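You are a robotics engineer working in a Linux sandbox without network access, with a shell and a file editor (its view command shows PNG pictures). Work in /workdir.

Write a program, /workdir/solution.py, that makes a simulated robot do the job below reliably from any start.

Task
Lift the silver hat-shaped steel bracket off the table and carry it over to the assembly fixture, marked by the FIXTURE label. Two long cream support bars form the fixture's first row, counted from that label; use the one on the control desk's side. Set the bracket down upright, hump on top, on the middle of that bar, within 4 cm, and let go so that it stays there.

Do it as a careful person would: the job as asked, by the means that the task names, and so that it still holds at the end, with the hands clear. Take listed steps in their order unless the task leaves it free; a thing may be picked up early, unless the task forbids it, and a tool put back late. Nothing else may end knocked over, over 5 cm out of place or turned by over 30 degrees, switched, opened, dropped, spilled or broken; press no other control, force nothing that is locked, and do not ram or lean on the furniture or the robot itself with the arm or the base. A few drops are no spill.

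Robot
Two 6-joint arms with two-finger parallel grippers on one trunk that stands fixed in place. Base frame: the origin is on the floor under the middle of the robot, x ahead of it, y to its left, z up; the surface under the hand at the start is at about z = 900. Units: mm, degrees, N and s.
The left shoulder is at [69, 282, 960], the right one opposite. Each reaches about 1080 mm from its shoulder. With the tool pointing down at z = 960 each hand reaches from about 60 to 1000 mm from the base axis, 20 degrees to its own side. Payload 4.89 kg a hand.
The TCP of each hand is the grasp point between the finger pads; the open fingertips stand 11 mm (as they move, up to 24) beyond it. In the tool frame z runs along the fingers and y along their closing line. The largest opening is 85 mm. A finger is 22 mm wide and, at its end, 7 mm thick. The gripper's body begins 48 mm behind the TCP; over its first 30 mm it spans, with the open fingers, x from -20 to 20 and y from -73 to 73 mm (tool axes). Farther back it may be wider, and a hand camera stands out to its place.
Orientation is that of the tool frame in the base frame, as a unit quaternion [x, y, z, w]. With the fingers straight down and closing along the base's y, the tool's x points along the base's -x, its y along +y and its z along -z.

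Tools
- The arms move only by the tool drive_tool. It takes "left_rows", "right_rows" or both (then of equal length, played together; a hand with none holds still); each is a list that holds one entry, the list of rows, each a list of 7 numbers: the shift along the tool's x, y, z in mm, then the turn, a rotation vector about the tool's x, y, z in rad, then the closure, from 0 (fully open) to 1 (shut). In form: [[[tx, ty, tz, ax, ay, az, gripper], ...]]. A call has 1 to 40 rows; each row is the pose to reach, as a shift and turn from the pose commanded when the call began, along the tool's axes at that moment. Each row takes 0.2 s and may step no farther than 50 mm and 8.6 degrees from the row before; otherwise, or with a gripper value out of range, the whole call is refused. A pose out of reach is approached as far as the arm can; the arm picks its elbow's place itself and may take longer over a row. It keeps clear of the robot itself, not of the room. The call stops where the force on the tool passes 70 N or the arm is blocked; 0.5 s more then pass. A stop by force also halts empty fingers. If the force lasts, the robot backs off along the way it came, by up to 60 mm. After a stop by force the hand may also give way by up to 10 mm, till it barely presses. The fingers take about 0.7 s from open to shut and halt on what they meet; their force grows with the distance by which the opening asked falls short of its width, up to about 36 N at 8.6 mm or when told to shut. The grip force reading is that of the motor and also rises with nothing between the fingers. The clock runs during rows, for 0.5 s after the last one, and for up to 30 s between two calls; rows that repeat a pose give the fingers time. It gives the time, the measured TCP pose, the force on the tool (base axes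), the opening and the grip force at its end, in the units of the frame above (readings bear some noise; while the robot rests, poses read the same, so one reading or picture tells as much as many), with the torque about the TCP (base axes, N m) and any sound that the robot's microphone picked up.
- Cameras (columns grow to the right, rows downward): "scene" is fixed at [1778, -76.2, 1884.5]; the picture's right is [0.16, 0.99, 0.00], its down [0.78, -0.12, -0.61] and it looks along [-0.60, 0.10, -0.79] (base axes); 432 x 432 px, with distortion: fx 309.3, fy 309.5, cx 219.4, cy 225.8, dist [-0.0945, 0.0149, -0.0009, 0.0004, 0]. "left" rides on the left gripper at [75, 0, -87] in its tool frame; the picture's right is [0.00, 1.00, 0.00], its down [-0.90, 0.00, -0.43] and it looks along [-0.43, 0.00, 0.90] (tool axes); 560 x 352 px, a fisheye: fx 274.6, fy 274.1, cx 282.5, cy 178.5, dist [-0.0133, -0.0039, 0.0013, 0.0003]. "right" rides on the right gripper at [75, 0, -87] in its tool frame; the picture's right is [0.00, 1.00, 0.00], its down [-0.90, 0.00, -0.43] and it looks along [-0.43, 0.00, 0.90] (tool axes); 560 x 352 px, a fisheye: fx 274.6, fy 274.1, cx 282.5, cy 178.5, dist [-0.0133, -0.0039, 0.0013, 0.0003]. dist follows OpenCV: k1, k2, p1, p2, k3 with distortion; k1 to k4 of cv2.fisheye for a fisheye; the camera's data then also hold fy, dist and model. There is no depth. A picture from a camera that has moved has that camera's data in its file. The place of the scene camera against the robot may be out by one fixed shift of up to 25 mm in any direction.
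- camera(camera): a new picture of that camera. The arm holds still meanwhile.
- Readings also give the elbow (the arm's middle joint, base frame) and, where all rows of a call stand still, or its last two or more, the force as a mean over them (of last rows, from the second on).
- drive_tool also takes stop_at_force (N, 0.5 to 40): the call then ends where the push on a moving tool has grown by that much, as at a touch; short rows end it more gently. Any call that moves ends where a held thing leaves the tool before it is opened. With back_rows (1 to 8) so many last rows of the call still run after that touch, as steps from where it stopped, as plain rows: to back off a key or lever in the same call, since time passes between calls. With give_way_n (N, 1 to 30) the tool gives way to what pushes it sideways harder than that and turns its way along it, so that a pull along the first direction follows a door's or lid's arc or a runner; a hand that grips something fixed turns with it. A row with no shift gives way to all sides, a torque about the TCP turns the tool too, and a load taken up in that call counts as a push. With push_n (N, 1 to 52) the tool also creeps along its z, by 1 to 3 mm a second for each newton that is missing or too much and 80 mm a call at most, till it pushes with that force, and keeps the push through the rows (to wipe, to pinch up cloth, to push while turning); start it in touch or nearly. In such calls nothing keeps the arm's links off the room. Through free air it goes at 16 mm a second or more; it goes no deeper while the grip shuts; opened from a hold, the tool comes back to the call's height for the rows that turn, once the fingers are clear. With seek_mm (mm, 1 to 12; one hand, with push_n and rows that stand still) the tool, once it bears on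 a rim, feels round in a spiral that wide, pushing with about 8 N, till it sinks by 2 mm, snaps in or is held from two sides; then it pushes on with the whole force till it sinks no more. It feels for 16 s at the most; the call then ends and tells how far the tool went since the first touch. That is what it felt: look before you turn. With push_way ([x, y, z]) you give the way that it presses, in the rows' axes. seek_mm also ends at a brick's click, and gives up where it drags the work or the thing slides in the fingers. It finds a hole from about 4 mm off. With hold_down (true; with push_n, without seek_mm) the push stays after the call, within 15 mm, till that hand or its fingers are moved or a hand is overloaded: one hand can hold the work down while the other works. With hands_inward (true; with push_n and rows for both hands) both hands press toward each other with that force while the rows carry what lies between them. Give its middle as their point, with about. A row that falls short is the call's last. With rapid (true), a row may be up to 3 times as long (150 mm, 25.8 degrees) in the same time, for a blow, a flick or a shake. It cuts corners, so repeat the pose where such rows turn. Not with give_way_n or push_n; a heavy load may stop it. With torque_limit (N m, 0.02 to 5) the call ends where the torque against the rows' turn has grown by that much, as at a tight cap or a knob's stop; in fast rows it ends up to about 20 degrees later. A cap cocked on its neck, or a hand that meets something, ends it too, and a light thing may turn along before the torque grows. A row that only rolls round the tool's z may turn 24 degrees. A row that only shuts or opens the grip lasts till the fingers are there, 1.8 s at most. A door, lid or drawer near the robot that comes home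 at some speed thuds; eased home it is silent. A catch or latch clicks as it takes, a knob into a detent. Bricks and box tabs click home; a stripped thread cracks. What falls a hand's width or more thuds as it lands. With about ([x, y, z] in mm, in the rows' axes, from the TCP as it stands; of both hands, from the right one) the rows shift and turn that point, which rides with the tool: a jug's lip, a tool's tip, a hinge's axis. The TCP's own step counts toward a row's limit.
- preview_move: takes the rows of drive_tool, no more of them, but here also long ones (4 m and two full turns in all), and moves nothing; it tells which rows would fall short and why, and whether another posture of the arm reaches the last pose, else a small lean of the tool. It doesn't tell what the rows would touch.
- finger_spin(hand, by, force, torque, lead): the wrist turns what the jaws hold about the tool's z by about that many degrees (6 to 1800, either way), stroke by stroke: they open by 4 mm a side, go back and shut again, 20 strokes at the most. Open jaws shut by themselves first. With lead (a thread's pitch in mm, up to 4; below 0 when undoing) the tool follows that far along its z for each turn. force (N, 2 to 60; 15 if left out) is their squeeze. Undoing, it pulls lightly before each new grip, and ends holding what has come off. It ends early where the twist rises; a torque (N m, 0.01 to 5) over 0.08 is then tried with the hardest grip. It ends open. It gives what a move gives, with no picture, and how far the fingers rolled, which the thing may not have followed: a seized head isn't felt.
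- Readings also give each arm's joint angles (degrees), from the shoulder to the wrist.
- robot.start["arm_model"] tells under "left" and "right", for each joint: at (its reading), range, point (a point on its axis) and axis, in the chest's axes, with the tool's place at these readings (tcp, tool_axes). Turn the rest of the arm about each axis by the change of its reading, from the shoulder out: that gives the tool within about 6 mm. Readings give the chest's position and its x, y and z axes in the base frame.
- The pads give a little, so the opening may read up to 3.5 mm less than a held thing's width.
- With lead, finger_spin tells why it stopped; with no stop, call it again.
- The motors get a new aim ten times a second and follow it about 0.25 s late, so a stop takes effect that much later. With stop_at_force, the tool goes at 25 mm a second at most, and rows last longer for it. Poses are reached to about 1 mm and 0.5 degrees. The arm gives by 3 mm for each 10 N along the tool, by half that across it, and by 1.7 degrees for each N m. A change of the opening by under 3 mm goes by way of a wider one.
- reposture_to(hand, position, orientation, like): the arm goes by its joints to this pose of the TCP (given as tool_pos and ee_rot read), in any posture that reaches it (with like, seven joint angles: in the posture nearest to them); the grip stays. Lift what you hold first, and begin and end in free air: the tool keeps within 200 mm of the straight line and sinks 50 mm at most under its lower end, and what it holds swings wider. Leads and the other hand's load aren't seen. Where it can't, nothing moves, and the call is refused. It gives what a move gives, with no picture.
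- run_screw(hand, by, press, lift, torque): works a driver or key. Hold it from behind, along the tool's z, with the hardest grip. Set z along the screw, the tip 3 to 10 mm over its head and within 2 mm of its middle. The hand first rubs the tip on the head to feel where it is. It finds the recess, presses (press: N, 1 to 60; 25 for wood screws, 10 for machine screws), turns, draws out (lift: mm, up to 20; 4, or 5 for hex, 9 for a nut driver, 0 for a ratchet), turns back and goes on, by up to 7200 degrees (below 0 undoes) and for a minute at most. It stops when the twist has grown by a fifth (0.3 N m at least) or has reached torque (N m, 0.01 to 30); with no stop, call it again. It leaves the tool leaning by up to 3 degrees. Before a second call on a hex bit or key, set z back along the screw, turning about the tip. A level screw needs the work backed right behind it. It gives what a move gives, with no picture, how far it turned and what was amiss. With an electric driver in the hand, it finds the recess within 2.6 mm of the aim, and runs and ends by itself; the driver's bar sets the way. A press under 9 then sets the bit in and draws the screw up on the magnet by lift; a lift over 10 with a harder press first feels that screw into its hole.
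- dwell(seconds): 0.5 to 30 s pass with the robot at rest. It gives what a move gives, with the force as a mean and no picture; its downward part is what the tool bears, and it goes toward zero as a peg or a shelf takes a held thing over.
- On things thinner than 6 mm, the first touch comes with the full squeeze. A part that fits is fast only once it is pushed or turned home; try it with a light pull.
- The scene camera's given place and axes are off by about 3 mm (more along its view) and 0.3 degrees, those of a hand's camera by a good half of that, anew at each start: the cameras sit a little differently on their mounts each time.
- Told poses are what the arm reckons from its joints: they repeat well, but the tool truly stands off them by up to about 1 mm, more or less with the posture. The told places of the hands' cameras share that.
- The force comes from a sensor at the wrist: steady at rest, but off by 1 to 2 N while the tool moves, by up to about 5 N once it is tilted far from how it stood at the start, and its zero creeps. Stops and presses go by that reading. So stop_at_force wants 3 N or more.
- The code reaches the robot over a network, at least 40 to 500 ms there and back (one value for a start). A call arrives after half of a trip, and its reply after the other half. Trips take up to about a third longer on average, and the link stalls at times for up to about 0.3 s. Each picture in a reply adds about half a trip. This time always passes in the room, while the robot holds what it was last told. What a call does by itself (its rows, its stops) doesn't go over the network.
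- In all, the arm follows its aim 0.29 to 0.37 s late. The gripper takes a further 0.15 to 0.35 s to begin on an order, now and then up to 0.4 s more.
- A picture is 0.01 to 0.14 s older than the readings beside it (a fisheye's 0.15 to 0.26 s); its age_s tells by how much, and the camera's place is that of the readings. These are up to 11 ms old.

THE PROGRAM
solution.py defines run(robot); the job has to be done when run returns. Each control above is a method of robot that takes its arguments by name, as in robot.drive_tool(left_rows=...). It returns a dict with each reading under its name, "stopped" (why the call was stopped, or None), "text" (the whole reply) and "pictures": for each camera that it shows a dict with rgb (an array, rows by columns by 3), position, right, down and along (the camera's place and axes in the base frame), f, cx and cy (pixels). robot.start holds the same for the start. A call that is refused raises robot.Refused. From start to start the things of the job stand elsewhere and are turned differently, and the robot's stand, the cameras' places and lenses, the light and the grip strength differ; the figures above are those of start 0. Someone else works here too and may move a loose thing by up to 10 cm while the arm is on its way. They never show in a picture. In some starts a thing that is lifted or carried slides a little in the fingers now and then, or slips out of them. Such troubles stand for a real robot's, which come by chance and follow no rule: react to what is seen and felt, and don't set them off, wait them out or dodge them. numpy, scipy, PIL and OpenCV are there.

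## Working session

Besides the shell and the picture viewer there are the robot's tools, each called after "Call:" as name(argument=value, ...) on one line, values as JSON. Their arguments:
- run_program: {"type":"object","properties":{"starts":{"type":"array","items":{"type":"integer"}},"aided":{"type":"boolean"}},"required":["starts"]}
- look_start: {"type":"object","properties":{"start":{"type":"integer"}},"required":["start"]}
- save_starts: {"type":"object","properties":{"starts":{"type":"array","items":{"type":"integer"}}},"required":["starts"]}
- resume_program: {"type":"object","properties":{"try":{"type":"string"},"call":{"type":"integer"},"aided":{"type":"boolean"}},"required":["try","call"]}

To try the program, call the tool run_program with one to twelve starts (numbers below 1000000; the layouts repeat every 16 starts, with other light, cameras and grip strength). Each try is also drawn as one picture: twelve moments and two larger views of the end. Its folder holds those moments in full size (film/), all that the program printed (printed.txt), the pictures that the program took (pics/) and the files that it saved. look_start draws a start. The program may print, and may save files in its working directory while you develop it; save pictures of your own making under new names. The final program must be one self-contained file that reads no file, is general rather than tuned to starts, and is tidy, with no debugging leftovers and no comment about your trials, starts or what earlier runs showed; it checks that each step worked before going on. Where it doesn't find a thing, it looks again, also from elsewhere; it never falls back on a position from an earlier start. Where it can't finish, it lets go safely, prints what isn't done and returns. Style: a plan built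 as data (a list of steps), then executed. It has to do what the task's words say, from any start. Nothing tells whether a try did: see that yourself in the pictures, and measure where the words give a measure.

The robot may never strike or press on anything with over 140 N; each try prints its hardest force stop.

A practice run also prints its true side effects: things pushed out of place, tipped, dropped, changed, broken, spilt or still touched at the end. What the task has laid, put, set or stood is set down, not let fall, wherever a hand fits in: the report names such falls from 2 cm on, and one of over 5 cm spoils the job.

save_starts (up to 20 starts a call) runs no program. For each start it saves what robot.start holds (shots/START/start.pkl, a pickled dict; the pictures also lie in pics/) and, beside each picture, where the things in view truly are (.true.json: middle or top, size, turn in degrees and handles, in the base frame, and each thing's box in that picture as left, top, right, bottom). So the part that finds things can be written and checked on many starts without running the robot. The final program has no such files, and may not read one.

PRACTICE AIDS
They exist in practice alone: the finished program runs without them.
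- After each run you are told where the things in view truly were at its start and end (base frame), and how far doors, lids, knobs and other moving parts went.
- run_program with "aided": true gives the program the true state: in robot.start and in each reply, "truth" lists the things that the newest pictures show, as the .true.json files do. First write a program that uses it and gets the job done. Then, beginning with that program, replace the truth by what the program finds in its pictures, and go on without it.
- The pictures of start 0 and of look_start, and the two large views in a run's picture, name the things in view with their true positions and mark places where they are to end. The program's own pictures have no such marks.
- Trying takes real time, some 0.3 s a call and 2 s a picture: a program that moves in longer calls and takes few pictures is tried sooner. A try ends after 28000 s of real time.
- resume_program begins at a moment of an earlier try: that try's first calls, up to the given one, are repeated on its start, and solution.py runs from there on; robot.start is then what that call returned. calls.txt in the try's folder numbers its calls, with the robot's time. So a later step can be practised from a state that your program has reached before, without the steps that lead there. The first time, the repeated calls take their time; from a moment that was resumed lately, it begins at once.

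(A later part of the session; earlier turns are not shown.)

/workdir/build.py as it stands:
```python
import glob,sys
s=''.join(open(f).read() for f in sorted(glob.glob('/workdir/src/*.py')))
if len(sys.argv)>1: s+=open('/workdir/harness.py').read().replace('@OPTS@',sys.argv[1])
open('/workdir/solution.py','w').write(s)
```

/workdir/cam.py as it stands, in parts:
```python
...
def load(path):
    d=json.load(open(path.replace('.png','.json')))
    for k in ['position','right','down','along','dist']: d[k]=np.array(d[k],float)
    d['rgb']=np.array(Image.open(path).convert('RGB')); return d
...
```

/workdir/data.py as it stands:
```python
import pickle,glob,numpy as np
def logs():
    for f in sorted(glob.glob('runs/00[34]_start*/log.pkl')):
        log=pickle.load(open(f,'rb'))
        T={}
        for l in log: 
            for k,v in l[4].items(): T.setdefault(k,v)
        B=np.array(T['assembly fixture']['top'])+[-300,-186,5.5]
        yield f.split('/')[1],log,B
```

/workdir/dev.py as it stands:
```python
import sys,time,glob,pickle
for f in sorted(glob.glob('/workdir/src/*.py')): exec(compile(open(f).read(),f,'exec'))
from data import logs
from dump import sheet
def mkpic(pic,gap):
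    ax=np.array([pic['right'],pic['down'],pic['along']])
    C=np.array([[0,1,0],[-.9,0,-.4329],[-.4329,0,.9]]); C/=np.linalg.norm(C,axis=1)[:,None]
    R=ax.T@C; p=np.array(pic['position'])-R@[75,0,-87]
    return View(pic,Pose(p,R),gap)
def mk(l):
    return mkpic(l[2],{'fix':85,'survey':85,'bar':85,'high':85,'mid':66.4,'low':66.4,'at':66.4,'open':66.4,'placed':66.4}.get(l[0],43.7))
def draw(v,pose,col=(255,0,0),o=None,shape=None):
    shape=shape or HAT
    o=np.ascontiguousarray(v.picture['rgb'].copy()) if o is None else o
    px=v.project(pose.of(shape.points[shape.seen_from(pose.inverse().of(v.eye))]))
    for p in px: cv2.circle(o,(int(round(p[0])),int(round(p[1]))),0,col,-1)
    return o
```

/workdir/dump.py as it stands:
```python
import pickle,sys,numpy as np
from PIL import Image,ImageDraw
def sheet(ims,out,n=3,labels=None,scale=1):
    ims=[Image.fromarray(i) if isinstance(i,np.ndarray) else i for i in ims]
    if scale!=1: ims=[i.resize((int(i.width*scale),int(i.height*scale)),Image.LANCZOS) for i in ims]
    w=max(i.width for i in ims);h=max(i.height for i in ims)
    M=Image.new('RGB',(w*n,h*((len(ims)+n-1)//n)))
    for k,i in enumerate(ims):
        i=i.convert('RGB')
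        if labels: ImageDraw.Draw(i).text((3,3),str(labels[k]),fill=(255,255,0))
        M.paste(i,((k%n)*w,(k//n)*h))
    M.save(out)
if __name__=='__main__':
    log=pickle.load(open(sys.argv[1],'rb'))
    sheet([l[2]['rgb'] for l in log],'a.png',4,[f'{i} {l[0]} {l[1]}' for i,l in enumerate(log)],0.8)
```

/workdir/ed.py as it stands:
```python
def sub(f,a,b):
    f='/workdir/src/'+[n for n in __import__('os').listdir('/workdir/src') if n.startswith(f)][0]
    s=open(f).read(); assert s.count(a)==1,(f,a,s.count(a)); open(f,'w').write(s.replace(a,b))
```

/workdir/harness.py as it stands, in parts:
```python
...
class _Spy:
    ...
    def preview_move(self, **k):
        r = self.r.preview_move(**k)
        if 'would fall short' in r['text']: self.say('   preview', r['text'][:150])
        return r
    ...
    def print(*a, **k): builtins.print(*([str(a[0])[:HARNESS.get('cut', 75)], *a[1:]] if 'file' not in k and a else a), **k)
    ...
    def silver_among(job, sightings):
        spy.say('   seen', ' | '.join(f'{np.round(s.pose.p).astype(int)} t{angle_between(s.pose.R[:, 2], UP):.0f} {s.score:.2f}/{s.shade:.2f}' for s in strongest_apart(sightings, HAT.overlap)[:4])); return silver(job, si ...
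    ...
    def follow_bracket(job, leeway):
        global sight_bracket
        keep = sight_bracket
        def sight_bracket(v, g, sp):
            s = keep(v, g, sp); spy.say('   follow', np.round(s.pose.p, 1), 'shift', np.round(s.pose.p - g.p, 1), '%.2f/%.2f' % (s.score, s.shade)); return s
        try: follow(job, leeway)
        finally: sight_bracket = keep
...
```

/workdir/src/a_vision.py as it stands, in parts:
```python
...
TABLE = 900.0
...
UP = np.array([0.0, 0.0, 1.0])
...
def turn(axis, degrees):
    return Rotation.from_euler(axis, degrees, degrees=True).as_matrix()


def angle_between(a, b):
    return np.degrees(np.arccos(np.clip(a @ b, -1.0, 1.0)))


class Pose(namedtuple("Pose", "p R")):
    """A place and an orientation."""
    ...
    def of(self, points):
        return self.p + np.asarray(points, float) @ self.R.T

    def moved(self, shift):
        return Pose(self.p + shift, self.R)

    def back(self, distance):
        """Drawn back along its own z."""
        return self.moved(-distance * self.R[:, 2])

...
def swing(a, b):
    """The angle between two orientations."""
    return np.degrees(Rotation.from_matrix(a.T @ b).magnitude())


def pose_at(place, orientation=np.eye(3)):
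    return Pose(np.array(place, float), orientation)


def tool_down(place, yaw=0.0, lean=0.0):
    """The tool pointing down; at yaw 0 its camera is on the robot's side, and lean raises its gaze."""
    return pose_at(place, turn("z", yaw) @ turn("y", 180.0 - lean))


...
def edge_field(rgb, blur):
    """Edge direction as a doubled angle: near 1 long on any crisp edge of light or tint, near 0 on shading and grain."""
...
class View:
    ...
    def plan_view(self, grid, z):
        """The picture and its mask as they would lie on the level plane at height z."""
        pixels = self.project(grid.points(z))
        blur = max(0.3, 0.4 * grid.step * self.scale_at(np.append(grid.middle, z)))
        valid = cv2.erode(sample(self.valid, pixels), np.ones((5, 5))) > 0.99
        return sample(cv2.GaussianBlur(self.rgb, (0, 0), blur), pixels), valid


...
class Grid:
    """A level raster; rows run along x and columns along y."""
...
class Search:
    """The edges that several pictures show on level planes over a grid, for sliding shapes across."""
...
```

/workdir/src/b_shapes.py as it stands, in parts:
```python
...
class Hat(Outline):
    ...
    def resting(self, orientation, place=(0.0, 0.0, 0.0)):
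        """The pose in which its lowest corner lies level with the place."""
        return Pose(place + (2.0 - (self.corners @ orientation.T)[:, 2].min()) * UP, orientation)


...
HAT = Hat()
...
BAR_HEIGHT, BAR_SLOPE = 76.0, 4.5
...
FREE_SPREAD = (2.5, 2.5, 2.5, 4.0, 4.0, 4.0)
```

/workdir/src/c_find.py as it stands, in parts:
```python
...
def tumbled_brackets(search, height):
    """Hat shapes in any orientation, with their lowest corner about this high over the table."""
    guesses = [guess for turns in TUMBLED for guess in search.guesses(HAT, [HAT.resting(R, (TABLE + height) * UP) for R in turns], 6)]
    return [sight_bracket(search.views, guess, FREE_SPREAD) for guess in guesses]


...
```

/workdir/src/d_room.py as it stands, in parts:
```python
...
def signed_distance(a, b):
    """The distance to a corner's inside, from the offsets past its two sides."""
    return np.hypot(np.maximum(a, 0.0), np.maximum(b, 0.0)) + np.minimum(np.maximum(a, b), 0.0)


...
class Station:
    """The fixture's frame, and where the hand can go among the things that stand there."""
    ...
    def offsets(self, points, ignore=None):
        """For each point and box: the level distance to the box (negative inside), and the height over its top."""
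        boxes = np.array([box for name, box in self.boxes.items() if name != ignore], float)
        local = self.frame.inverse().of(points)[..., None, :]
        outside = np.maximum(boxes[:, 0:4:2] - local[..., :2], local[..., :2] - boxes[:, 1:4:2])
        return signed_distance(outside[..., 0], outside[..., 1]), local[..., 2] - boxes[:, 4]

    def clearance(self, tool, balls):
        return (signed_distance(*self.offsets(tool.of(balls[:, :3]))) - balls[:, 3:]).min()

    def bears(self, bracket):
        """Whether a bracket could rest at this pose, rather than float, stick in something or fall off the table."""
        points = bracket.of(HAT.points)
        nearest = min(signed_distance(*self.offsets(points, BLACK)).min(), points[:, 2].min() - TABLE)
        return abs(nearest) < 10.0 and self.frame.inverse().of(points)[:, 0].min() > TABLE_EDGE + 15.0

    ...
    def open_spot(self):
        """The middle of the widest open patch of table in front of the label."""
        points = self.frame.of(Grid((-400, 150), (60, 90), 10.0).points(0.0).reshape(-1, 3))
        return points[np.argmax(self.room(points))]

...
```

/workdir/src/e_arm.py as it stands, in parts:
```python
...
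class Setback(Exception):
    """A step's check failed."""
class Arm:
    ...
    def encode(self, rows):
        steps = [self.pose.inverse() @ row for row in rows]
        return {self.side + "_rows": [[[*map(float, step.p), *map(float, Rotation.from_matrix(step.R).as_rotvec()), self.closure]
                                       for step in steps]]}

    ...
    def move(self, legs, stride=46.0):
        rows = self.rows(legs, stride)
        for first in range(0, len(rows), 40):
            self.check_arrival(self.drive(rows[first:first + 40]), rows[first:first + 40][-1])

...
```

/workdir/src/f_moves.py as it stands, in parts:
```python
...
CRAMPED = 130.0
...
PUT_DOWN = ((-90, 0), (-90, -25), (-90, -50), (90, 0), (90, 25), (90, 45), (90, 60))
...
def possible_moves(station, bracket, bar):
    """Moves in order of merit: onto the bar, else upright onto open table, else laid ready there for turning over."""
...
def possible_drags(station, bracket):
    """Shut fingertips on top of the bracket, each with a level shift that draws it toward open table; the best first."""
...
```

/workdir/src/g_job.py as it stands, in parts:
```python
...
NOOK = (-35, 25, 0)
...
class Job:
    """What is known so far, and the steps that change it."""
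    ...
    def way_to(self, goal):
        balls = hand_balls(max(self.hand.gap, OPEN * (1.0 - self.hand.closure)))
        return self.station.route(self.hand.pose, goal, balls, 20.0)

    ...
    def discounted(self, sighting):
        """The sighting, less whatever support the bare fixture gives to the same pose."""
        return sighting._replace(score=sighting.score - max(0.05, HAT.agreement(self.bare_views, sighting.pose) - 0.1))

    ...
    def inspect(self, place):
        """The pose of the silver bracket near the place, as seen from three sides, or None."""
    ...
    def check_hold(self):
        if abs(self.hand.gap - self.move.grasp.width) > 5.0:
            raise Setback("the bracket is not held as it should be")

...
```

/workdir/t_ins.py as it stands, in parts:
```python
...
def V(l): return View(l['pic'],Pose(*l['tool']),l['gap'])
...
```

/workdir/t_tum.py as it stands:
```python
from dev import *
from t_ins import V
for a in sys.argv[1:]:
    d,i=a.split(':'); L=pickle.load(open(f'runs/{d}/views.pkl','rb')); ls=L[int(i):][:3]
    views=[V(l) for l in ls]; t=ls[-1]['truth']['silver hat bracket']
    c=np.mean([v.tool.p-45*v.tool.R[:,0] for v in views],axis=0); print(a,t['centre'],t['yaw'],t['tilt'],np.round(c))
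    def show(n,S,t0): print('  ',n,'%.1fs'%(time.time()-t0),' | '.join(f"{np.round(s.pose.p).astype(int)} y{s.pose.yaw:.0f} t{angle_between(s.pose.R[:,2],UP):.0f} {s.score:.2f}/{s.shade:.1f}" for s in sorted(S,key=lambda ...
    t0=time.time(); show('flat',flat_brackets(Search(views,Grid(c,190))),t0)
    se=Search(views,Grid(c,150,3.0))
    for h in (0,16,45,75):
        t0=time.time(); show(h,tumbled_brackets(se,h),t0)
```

View /workdir/a.png

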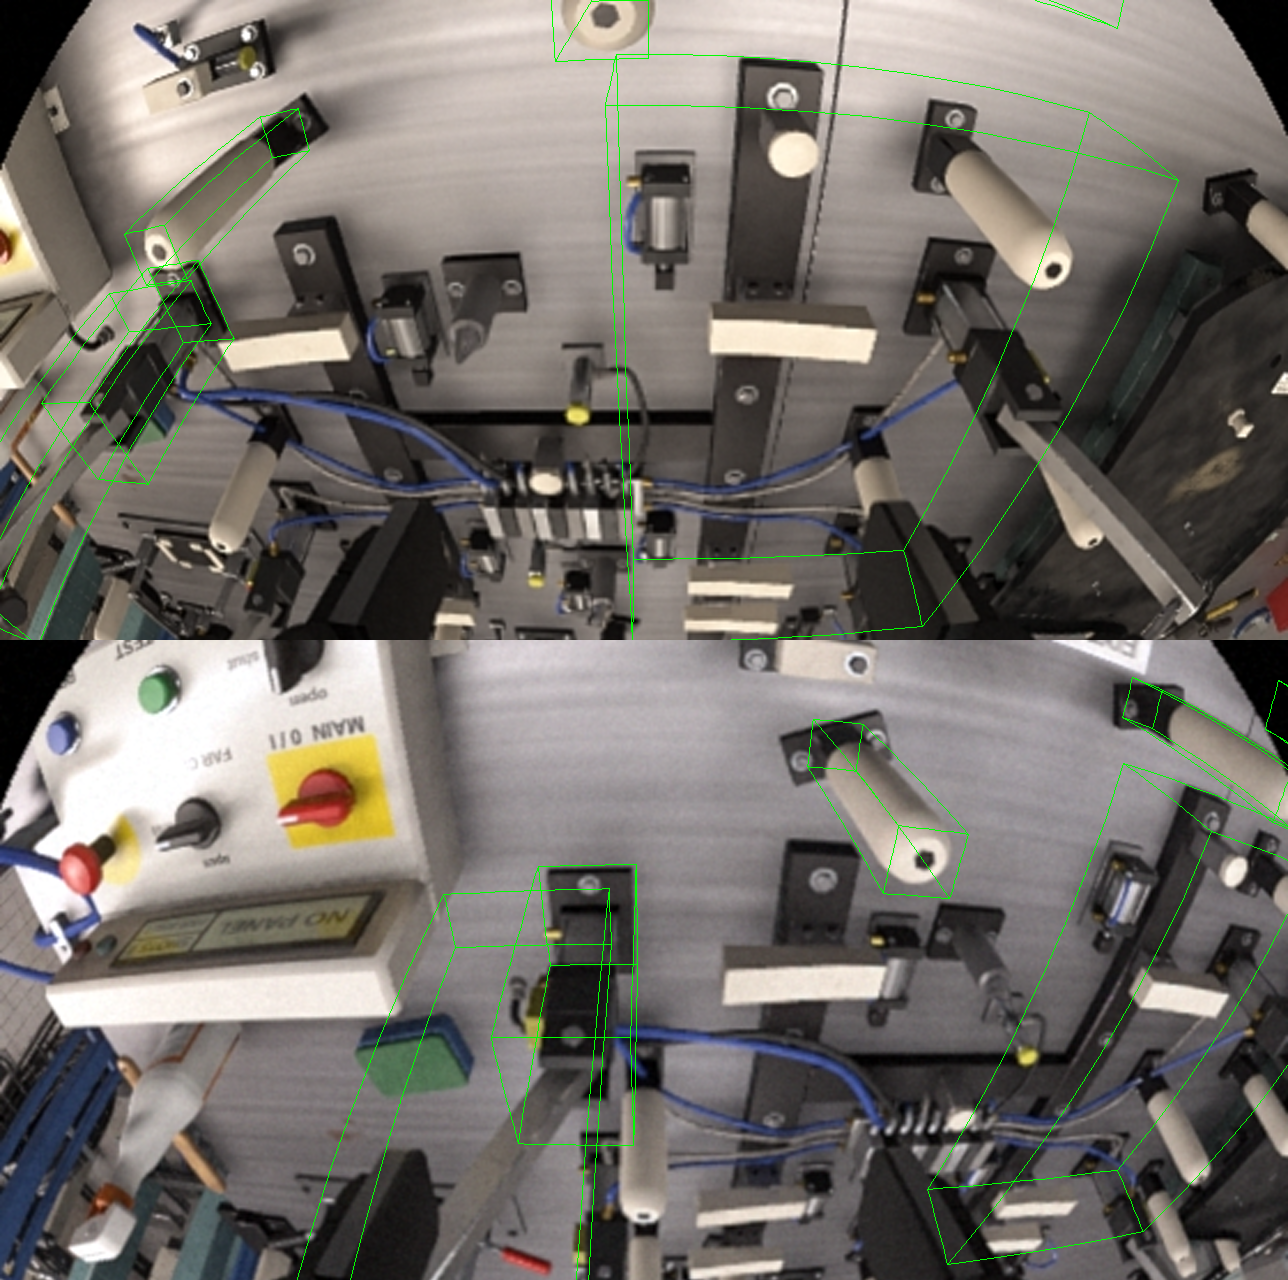

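```bash
cd /workdir && python - <<'E'
from ed import sub
sub('d','''    "rail":        (-68, 400, -12, 44, 16),''','''    "post 4":      (120, 160, -125, -85, 164),
    "rail":        (-72, 400, -10, 43, 19),''')
sub('d','''    "hoses":       (55, 400, -200, 450, 70),''','''    "far clamp":   (-160, 160, 455, 640, 335),
    "hoses":       (70, 400, -200, 255, 50),
    "valves":      (150, 400, 90, 255, 110),''')
sub('d','''        return abs(nearest) < 10.0 and''','''        return -18.0 < nearest < 10.0 and''')
sub('e','''    def reaches(self, legs):
        """Whether the arm can follow the legs, without its shoulder housing swinging out over the table."""
        rows = self.rows(legs)
        ahead, aside, _ = np.transpose([row.back(242.0).p - self.base for row in rows])
        outward = np.arctan2(aside * np.sign(self.base[1]), ahead) + np.arcsin(134.0 / np.maximum(np.hypot(ahead, aside), 134.0))
        if np.degrees(outward.max()) > 14.0:
            return False
        return "would fall short" not in self.robot.preview_move(**self.encode(rows[::-len(rows) // 40][::-1]))["text"]
''','''    def fits(self, tool, station):
        """Whether, for this tool pose, the left arm's shoulder housing stays off the table and its wrist off the fixture."""
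        wrist = tool.back(242.0).p
        ahead, aside, _ = wrist - self.base
        bearing = np.degrees(np.arctan2(aside, ahead) + np.arcsin(134.0 / max(np.hypot(ahead, aside), 134.0)))
        outward = turn("z", bearing)[:, 1]
        link = np.cross(tool.R[:, 2], outward)
        wrist -= 100.0 * link / np.linalg.norm(link)
        balls = np.array([(*wrist, 75.0), (*(wrist + 127.0 * outward), 90.0)])
        return bearing < 14.0 and wrist[2] > TABLE + 90.0 and station.clearance(pose_at((0, 0, 0)), balls) > 0.0

    def reaches(self, legs, station):
        rows = self.rows(legs)
        if not all(self.fits(row, station) for row in rows):
            return False
        return "would fall short" not in self.robot.preview_move(**self.encode(rows[::-len(rows) // 40][::-1]))["text"]
''')
sub('g','self.hand.reaches(legs := self.way_to(tool))','self.hand.reaches(legs := self.way_to(tool), self.station)')
sub('g','self.hand.reaches([*legs, [tool], [tool.moved(shift)]])','self.hand.reaches([*legs, [tool], [tool.moved(shift)]], self.station)')
sub('g','self.hand.reaches([*legs, [tool]])','self.hand.reaches([*legs, [tool]], self.station)')
sub('g','self.holding = self.hindered = False','self.holding = False')
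sub('g','''            self.hindered = True
            raise Setback("the fingers met''','''            raise Setback("the fingers met''')
sub('g','''        self.hindered = True
        self.check_hold()
        self.holding, self.hindered = True, False
''','''        self.check_hold()
        self.holding, self.missed = True, []
''')
sub('g','self.survey, self.bare_views, self.last_places, self.black = [], [], [], []','self.survey, self.bare_views, self.last_places, self.black, self.missed = [], [], [], [], []')
sub('g','''        moves = possible_moves(self.station, self.bracket, self.bar)
        if moves and moves[0].grasp.cost < CRAMPED and not self.hindered:
            return
        self.hindered = False
''','''        missed_here = any(np.linalg.norm(tool.p - self.bracket.p) < 45.0 for tool in self.missed)
        if not missed_here and any(move.grasp.cost < CRAMPED for move in self.open_moves()[:1]):
            return
''')
sub('g','''                self.last_places = [self.bracket.p + shift]
''','''                self.last_places, self.missed = [self.bracket.p + shift], []
''')
sub('g','''        for self.move in possible_moves(self.station, self.bracket, self.bar)[:30]:''','''        for self.move in self.open_moves()[:30]:''')
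sub('g','''        self.hand.move(legs)
        self.follow_bracket(9.0)''','''        self.missed.append(tool)
        self.hand.move(legs)
        self.follow_bracket(9.0)''')
sub('g','''    def approach(self, short_by):''','''    def open_moves(self):
        """The moves that the arm has room for, without those whose grasp has just failed."""
        def is_open(move):
            tool = self.bracket @ move.grasp.pose
            return (self.hand.fits(tool, self.station) and self.hand.fits(move.goal, self.station)
                    and not any(np.linalg.norm(tool.p - old.p) < 15.0 and swing(tool.R, old.R) < 20.0 for old in self.missed))

        return list(filter(is_open, possible_moves(self.station, self.bracket, self.bar)))

    def approach(self, short_by):''')
sub('g','''        if not views:
            return None''','''        if len(views) < 2:
            return None''')
E
cat > t_fit.py <<'E'
from dev import *
import re
class A(Arm):
    def __init__(s): s.base=np.array([60,420,960.])
arm=A()
# all logged tool poses that were passed without contact must fit; the blocked one must not
for f in sorted(glob.glob('runs/01[3-9]*/views.pkl')):
    L=pickle.load(open(f,'rb')); bar=[l['bar'] for l in L if l['bar']]
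    if not bar: continue
    st=Station(bar[0][0],0); bad=[(i,l['step'][:8],np.round(l['tool'][0]-st.frame.p).astype(int).tolist(),np.round(l['tool'][1][:,2],1).tolist()) for i,l in enumerate(L) if not l['step'].startswith('find the fix') and not arm.fits(Pose(*l['tool']),st)]
    if bad: print(f[5:17],bad[:5])
for B in ((720,-56),(720,-106),(720,-6),(770,-6),(820,44)):
    st=Station(np.array([*B,975.]),0); sp=st.open_spot()
    print(B,sp-st.frame.p,[arm.fits(tool_down(sp+30*UP,y,l),st) for y,l in PUT_DOWN])
E
python t_fit.py; python t_tum.py 017_start17:41 017_start20:115 017_start27:19
```

```text
017_start22/ [(41, 'reach fo', [-114, 123, 68], [0.5, -0.0, -0.9]), (46, 'reach fo', [-113, 125, 68], [0.5, -0.1, -0.9]), (51, 'reach fo', [-114, 124, 68], [0.5, -0.0, -0.9]), (56, 'reach fo', [-114, 123, 68], [0.5, -0.0, -0.9]), (61, 'reach fo', [-114, 123, 68], [0.5, -0.0, -0.9])]
017_start28/ [(21, 'reach fo', [-62, 96, 32], [0.2, -0.1, -1.0]), (27, 'reach fo', [-45, 90, 33], [0.3, 0.0, -1.0]), (33, 'reach fo', [-42, 93, 33], [0.3, 0.0, -1.0])]
(720, -56) [-380.  120.    0.] [np.True_, np.True_, np.True_, np.True_, np.True_, np.True_, np.True_]
(720, -106) [-380.  120.    0.] [np.True_, np.True_, np.True_, np.True_, np.True_, np.True_, np.True_]
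(720, -6) [-380.  120.    0.] [np.True_, np.True_, np.True_, np.True_, np.True_, np.True_, np.True_]
(770, -6) [-380.  120.    0.] [np.True_, np.True_, np.True_, np.True_, np.True_, np.True_, np.True_]
(820, 44) [-380.  120.    0.] [np.True_, np.True_, np.True_, np.True_, np.True_, np.True_, np.True_]
017_start17:41 [785.0, -3.0, 965.0] 177.0 48 [ 730.   20. 1120.]
   flat 1.4s [ 767 -164  912] y90 t180 0.32/0.3 | [722   8 912] y-1 t180 0.26/0.7 | [771 135 911] y1 t0 0.25/0.7 | [730  21 911] y88 t0 0.24/0.7
   0 4.1s [729  31 956] y-69 t71 0.35/0.6 | [714   2 950] y118 t108 0.34/0.6 | [742 134 941] y-151 t72 0.31/0.7 | [823  32 956] y168 t83 0.30/0.6
   16 4.2s [777 -23 956] y-139 t63 0.35/0.9 | [868 131 967] y158 t116 0.28/0.4 | [720 -17 965] y116 t81 0.28/0.8 | [780  69 945] y101 t122 0.28/0.8
   45 4.1s [768   2 986] y163 t56 0.38/0.9 | [862 120 978] y-35 t116 0.33/0.5 | [764  16 988] y-71 t56 0.33/0.9 | [765  19 988] y-130 t122 0.32/1.1
   75 3.9s [ 747    0 1012] y65 t64 0.41/0.8 | [ 746   21 1015] y7 t57 0.36/0.8 | [ 737   27 1025] y-161 t60 0.35/0.8 | [ 739   -2 1026] y-64 t64 0.35/0.9
017_start20:115 [775.0, -47.0, 933.0] -123.0 180 [ 686.  -32. 1120.]
   flat 1.7s [ 719 -188  911] y-0 t0 0.28/0.4 | [695 -38 911] y0 t0 0.27/0.3 | [ 720 -212  912] y90 t180 0.27/0.3 | [682 -28 911] y89 t0 0.26/0.6
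   0 4.4s [713 -36 937] y138 t115 0.44/0.5 | [681 -18 954] y-76 t71 0.42/0.6 | [665 -45 949] y118 t106 0.37/0.5 | [715  90 942] y174 t120 0.36/0.5
   16 3.9s [776 -47 933] y57 t178 0.51/1.1 | [717 -53 973] y-114 t63 0.46/1.2 | [719 -35 967] y-165 t63 0.43/1.2 | [707 -32 948] y-29 t115 0.41/0.6
   45 3.9s [706 -47 995] y65 t64 0.50/1.1 | [690 -46 985] y-168 t116 0.44/0.7 | [692 -55 983] y-165 t116 0.44/0.7 | [691 -52 984] y-147 t116 0.43/0.7
   75 3.2s [ 693  -68 1024] y65 t64 0.48/1.0 | [ 706  -64 1001] y153 t116 0.47/1.1 | [ 703  -72 1006] y-25 t116 0.45/1.0 | [ 700  -46 1013] y-108 t122 0.43/1.1
017_start27:19 [623.0, -3.0, 914.0] 166.0 173 [ 683.  -33. 1120.]
   flat 1.3s [623  -5 912] y165 t180 0.42/1.0 | [717 -92 912] y3 t180 0.33/1.2 | [790 -89 911] y1 t0 0.30/1.4 | [ 719 -192  911] y-1 t0 0.29/0.4
   0 3.7s [710 -54 942] y-178 t116 0.45/0.9 | [764 -31 940] y-21 t58 0.45/0.7 | [761 -41 945] y5 t58 0.45/1.0 | [622  -4 910] y-14 t171 0.44/0.9
   16 3.9s [754 -37 955] y12 t58 0.43/1.1 | [739 -80 950] y165 t121 0.43/1.3 | [708 -76 948] y-19 t116 0.42/0.9 | [708 -38 944] y10 t116 0.41/1.0
   45 4.3s [707 -37 993] y-174 t57 0.46/1.1 | [707 -49 990] y58 t65 0.42/1.1 | [715 -68 978] y154 t113 0.40/1.2 | [711 -31 983] y-132 t114 0.39/1.2
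   75 4.5s [706 -68 997] y171 t114 0.53/1.0 | [ 690  -67 1025] y70 t65 0.45/0.9 | [ 688  -43 1023] y180 t62 0.38/0.9 | [ 720  -10 1026] y-76 t94 0.37/0.6
```

```bash
cd /workdir && python - <<'E'
from ed import sub
sub('a','''    """The edges that several pictures show on level planes over a grid, for sliding shapes across."""
''','''    """The edges that several pictures show on level planes over a grid, less those that the bare pictures show too."""
''')
sub('a','''    def __init__(self, views, grid, allowed=True):
        self.views, self.grid, self.allowed = views, grid, allowed
''','''    def __init__(self, views, grid, allowed=True, bare=()):
        self.views, self.grid, self.allowed, self.bare = views, grid, allowed, bare
''')
sub('a','''    def layer(self, number):
        """On one plane and for each direction: the edge strength under the grid, shifted by any number of cells."""
        if number not in self.layers:
            plans = [view.plan_view(self.wide, TABLE + 1.0 + number * self.LAYER) for view in self.views]
            total = sum(edge_field(rgb, 0.8) * valid[..., None] for rgb, valid in plans)
            total /= np.sqrt(np.maximum(sum(valid for _, valid in plans), 1) * len(plans))[..., None]
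            doubled = np.arange(self.DIRECTIONS) * 2.0 * np.pi / self.DIRECTIONS
            strength = np.tensordot(np.float32([np.cos(doubled), -np.sin(doubled)]), total, (0, 2))
''','''    def strength(self, views, z):
        """For each direction, the strength of the edges on the plane at height z."""
        plans = [view.plan_view(self.wide, z) for view in views]
        total = sum(edge_field(rgb, 0.8) * valid[..., None] for rgb, valid in plans)
        total /= np.sqrt(np.maximum(sum(valid for _, valid in plans), 1) * len(plans))[..., None]
        doubled = np.arange(self.DIRECTIONS) * 2.0 * np.pi / self.DIRECTIONS
        return np.tensordot(np.float32([np.cos(doubled), -np.sin(doubled)]), total, (0, 2))

    def layer(self, number):
        """On one plane and for each direction: the edge strength under the grid, shifted by any number of cells."""
        if number not in self.layers:
            z = TABLE + 1.0 + number * self.LAYER
            strength = self.strength(self.views, z)
            if self.bare:
                strength -= np.maximum(self.strength(self.bare, z), 0.0)
''')
E
cat > t_tum2.py <<'E'
from dev import *
from t_ins import V
import multiprocessing as mp
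cv2.setNumThreads(1)
def cases():
    for f in sorted(glob.glob('runs/01[2-9]*/views.pkl')+glob.glob('runs/02*/views.pkl')):
        L=pickle.load(open(f,'rb')); M=[l for l in L if l['step'].startswith('measure')][-3:]; seen=[]
        for i in range(len(L)-2):
            tri=L[i:i+3]
            if all(l['step'].startswith('find the silver') and min(np.linalg.norm(l['tool'][0]-m['tool'][0]) for m in M)<25 for l in tri):
                t=tri[-1]['truth']['silver hat bracket']; rel=np.array(t['centre'])-tri[0]['bar'][0]*[1,1,0]-[0,0,900]
                if t['centre'] not in seen and (min(abs(t['tilt']-a) for a in (0,90,180))>3 or rel[2]>27) and np.linalg.norm(rel[:2]-NOOK[:2])<170:
                    seen.append(t['centre']); yield f,i
def one(a):
    f,i=a; L=pickle.load(open(f,'rb')); bare=[V(l) for l in L if l['step'].startswith('measure')][-3:]; views=[V(l) for l in L[i:i+3]]; t=L[i+2]['truth']['silver hat bracket']
    j=Job.__new__(Job); j.station=Station(L[i]['bar'][0],0); j.bare_views=bare; j.black=[]; j.nook=j.station.frame.of(NOOK)
    t0=time.time(); S=[]; keep=j.silver_among
    def sa(s): S[:]=keep(s); return S
    j.silver_among=sa; j.look_around=lambda p:views; j.inspect(j.nook)
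    return f"{f[5:16]} {i} {np.round(np.array(t['centre'])-j.station.frame.p).astype(int)} t{t['tilt']} {time.time()-t0:.0f}s: "+' | '.join(f"e{np.linalg.norm(s.pose.p-t['centre']):.0f} t{angle_between(s.pose.R[:,2],UP):.0f} {s.score:.2f}" for s in S[:3])
if __name__=='__main__':
    with mp.Pool(2) as P:
        for r in P.imap(one,list(cases())): print(r)
E
python - <<'E'
from ed import sub
sub('g','''        silver = self.silver_among(sightings)
        if not silver or silver[0].score < SURE + 0.1:
            search = Search(views, Grid(place, 150, 3.0))
            for height in (0, 16, 45, BAR_HEIGHT) if place is self.nook else (0,):
                sightings += [self.discounted(s) for s in tumbled_brackets(search, height) if self.station.bears(s.pose)]
            silver = self.silver_among(sightings)
        return silver[0].pose if silver and silver[0].score > SURE else None
''','''        for flat in self.silver_among(sightings)[:2]:
            tilted = sight_bracket(views, flat.pose, FREE_SPREAD)
            if swing(flat.pose.R, tilted.pose.R) > 7.0:
                sightings.append(self.discounted(tilted))
        search = Search(views, Grid(place, 150, 3.0), bare=self.bare_views)
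        for height in NOOK_LEVELS if place is self.nook else (0,):
            if any(sighting.score > CLEAR for sighting in self.silver_among(sightings)):
                break
            sightings += [self.discounted(s) for s in tumbled_brackets(search, height) if self.station.bears(s.pose)]
        return next((sighting.pose for sighting in self.silver_among(sightings) if sighting.score > SURE), None)
''')
sub('g','''# Outline support for a sure and for a faint sighting, and the brightness that parts silver from black.
SURE, FAINT, SILVER = 0.38, 0.25, 0.75''','''# Heights at which a fallen bracket may come to rest there.
NOOK_LEVELS = (0, 72, 20, 10, 33, 46, 59)
# Outline support for a clear, a sure and a faint sighting, and the brightness that parts silver from black.
CLEAR, SURE, FAINT, SILVER = 0.52, 0.38, 0.25, 0.75''')
E
time OMP_NUM_THREADS=1 python t_tum2.py
```

```text
013_start13 30 [-3 21 85] t4 12s: e2 t4 0.70 | e125 t90 0.27 | e140 t0 0.18
013_start13 36 [-2 26 85] t4 13s: e4 t4 0.71 | e134 t90 0.26 | e96 t0 0.22
013_start13 42 [-1 32 85] t4 12s: e3 t4 0.70 | e130 t180 0.23 | e95 t0 0.20
013_start15 36 [-48  85  23] t14 2s: e5 t13 0.58 | e143 t0 0.25 | e224 t0 0.17
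013_start15 54 [-2  7 87] t4 12s: e3 t5 0.65 | e49 t97 0.23 | e116 t90 0.21
013_start4/ 13 [-51 102  14] t4 2s: e4 t0 0.63 | e160 t0 0.28 | e107 t0 0.19
014_start23 37 [-119   90   17] t8 2s: e6 t0 0.55 | e146 t0 0.24 | e232 t180 0.21
016_start16 13 [-12  14  64] t49 21s: e2 t49 0.52 | e85 t0 0.24 | e173 t0 0.18
016_start16 25 [-90  16  21] t146 33s: e2 t147 0.51 | e163 t180 0.25 | e135 t0 0.23
016_start16 55 [ 1 10 86] t4 12s: e2 t5 0.64 | e99 t0 0.26 | e181 t0 0.18
016_start17 51 [ 2 12 86] t4 12s: e3 t4 0.65 | e99 t0 0.24 | e47 t120 0.23
016_start19 18 [ 0  9 86] t4 12s: e3 t5 0.56 | e120 t90 0.23 | e100 t0 0.21
016_start19 24 [ 0 17 86] t4 12s: e4 t5 0.60 | e63 t98 0.23 | e121 t90 0.22
016_start19 30 [ 1 22 85] t4 12s: e4 t3 0.60 | e67 t109 0.22 | e103 t0 0.21
016_start19 36 [ 0 27 85] t4 12s: e4 t4 0.63 | e53 t107 0.22 | e91 t0 0.22
017_start16 67 [-85  46  25] t148 34s: e2 t148 0.51 | e178 t180 0.25 | e150 t180 0.22
017_start17 28 [-65  49  13] t5 2s: e3 t0 0.67 | e86 t0 0.28 | e135 t180 0.23
017_start17 41 [17  4 65] t48 33s: e5 t47 0.39 | e67 t0 0.23 | e113 t90 0.21
017_start20 109 [-2 19 86] t4 11s: e1 t4 0.74 | e129 t180 0.25 | e98 t0 0.20
017_start20 115 [55  8 33] t180 31s: e1 t179 0.46 | e106 t0 0.27 | e87 t180 0.23
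017_start27 19 [-97  54  14] t173 31s: e2 t180 0.42 | e155 t0 0.27 | e191 t180 0.25
017_start28 16 [-58  96  16] t14 2s: e1 t13 0.62 | e132 t0 0.28 | e200 t180 0.23
017_start28 22 [-38  91  17] t16 2s: e0 t12 0.72 | e125 t0 0.27 | e145 t0 0.22
017_start28 46 [-59  74  24] t15 7s: e1 t15 0.53 | e111 t0 0.28 | e147 t180 0.22
017_start28 73 [-46  76  13] t174 31s: e1 t180 0.46 | e45 t163 0.28 | e111 t0 0.27
real	3m17.667s
user	5m59.775s
sys	0m1.811s
```

```bash
cd /workdir && sed -i 's/CLEAR, SURE, FAINT, SILVER = 0.52, 0.38,/CLEAR, SURE, FAINT, SILVER = 0.5, 0.36,/' src/g_job.py && cat > t_dr.py <<'E'
from dev import *
class A(Arm):
    def __init__(s): s.base=np.array([60,420,960.])
j=Job.__new__(Job); j.hand=A(); j.missed=[]
st=j.station=Station(np.array([720,-56,975.]),0); j.bar=pose_at((720,-56,975.5),turn('x',-4.5)@turn('z',90))
rng=np.random.default_rng(0)
def solve(b,depth=0,loud=False):
    j.bracket=b; ms=j.open_moves()
    if loud and ms: print('   ',round(ms[0].grasp.cost),np.round((b@ms[0].grasp.pose).R[:,2],2),ms[0].grasp.width)
    if ms and ms[0].grasp.cost<CRAMPED: return depth
    if depth>3: return 'loop'
    d=[x for x in possible_drags(st,b) if j.hand.fits(x[0],st) and j.hand.fits(x[0].moved(x[1]),st)]
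    if not d: return 'cramped' if ms else 'none'
    if loud: print('   drag',np.round(d[0][1]))
    return solve(b.moved(d[0][1]),depth+1,loud)
if __name__=='__main__':
  print(solve(Pose(st.frame.of((55,8,33)),turn('z',57)@turn('x',180)),loud=True))
  for s in (48,-48): print(solve(Pose(st.frame.of((15,3,65)),turn('z',177)@turn('y',s)),loud=True))
  for roll in (0,180,90):
    res=[]; bad=[]
    while len(res)<70:
        b=HAT.resting(turn('z',rng.uniform(0,360))@turn('x',roll),st.frame.of((rng.uniform(-190,65),rng.uniform(-130,220),0)))
        if signed_distance(*st.offsets(b.of(HAT.points))).min()<0: continue
        res.append(solve(b))
        if isinstance(res[-1],str): bad.append((*np.round(b.p-st.frame.p)[:2].astype(int).tolist(),round(b.yaw),res[-1]))
    print(roll,Counter(res),bad)
E
time python t_dr.py; python build.py "dict(loud=1,cut=44,drops=7,where=(2,4),seed=2,patience={'find the silver':0,'reach':5,'check':30})"
```

```text
none
    8 [ 0.05 -0.   -1.  ] 44.0
0
    16 [-0.05  0.   -1.  ] 44.0
0
0 Counter({0: 68, 1: 1, 'cramped': 1}) [(17, 219, -168, 'cramped')]
180 Counter({0: 66, 1: 4}) []
90 Counter({0: 45, 1: 16, 'none': 7, 2: 1, 'cramped': 1}) [(-11, -92, 11, 'none'), (43, -64, 109, 'none'), (43, -76, 116, 'none'), (-80, -11, -54, 'none'), (37, 191, 124, 'none'), (-68, -120, 118, 'none'), (-80, -84, 98, 'none'), (-123, -95, 37, 'cramped')]
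real	0m46.438s
user	0m45.774s
sys	0m0.117s
```

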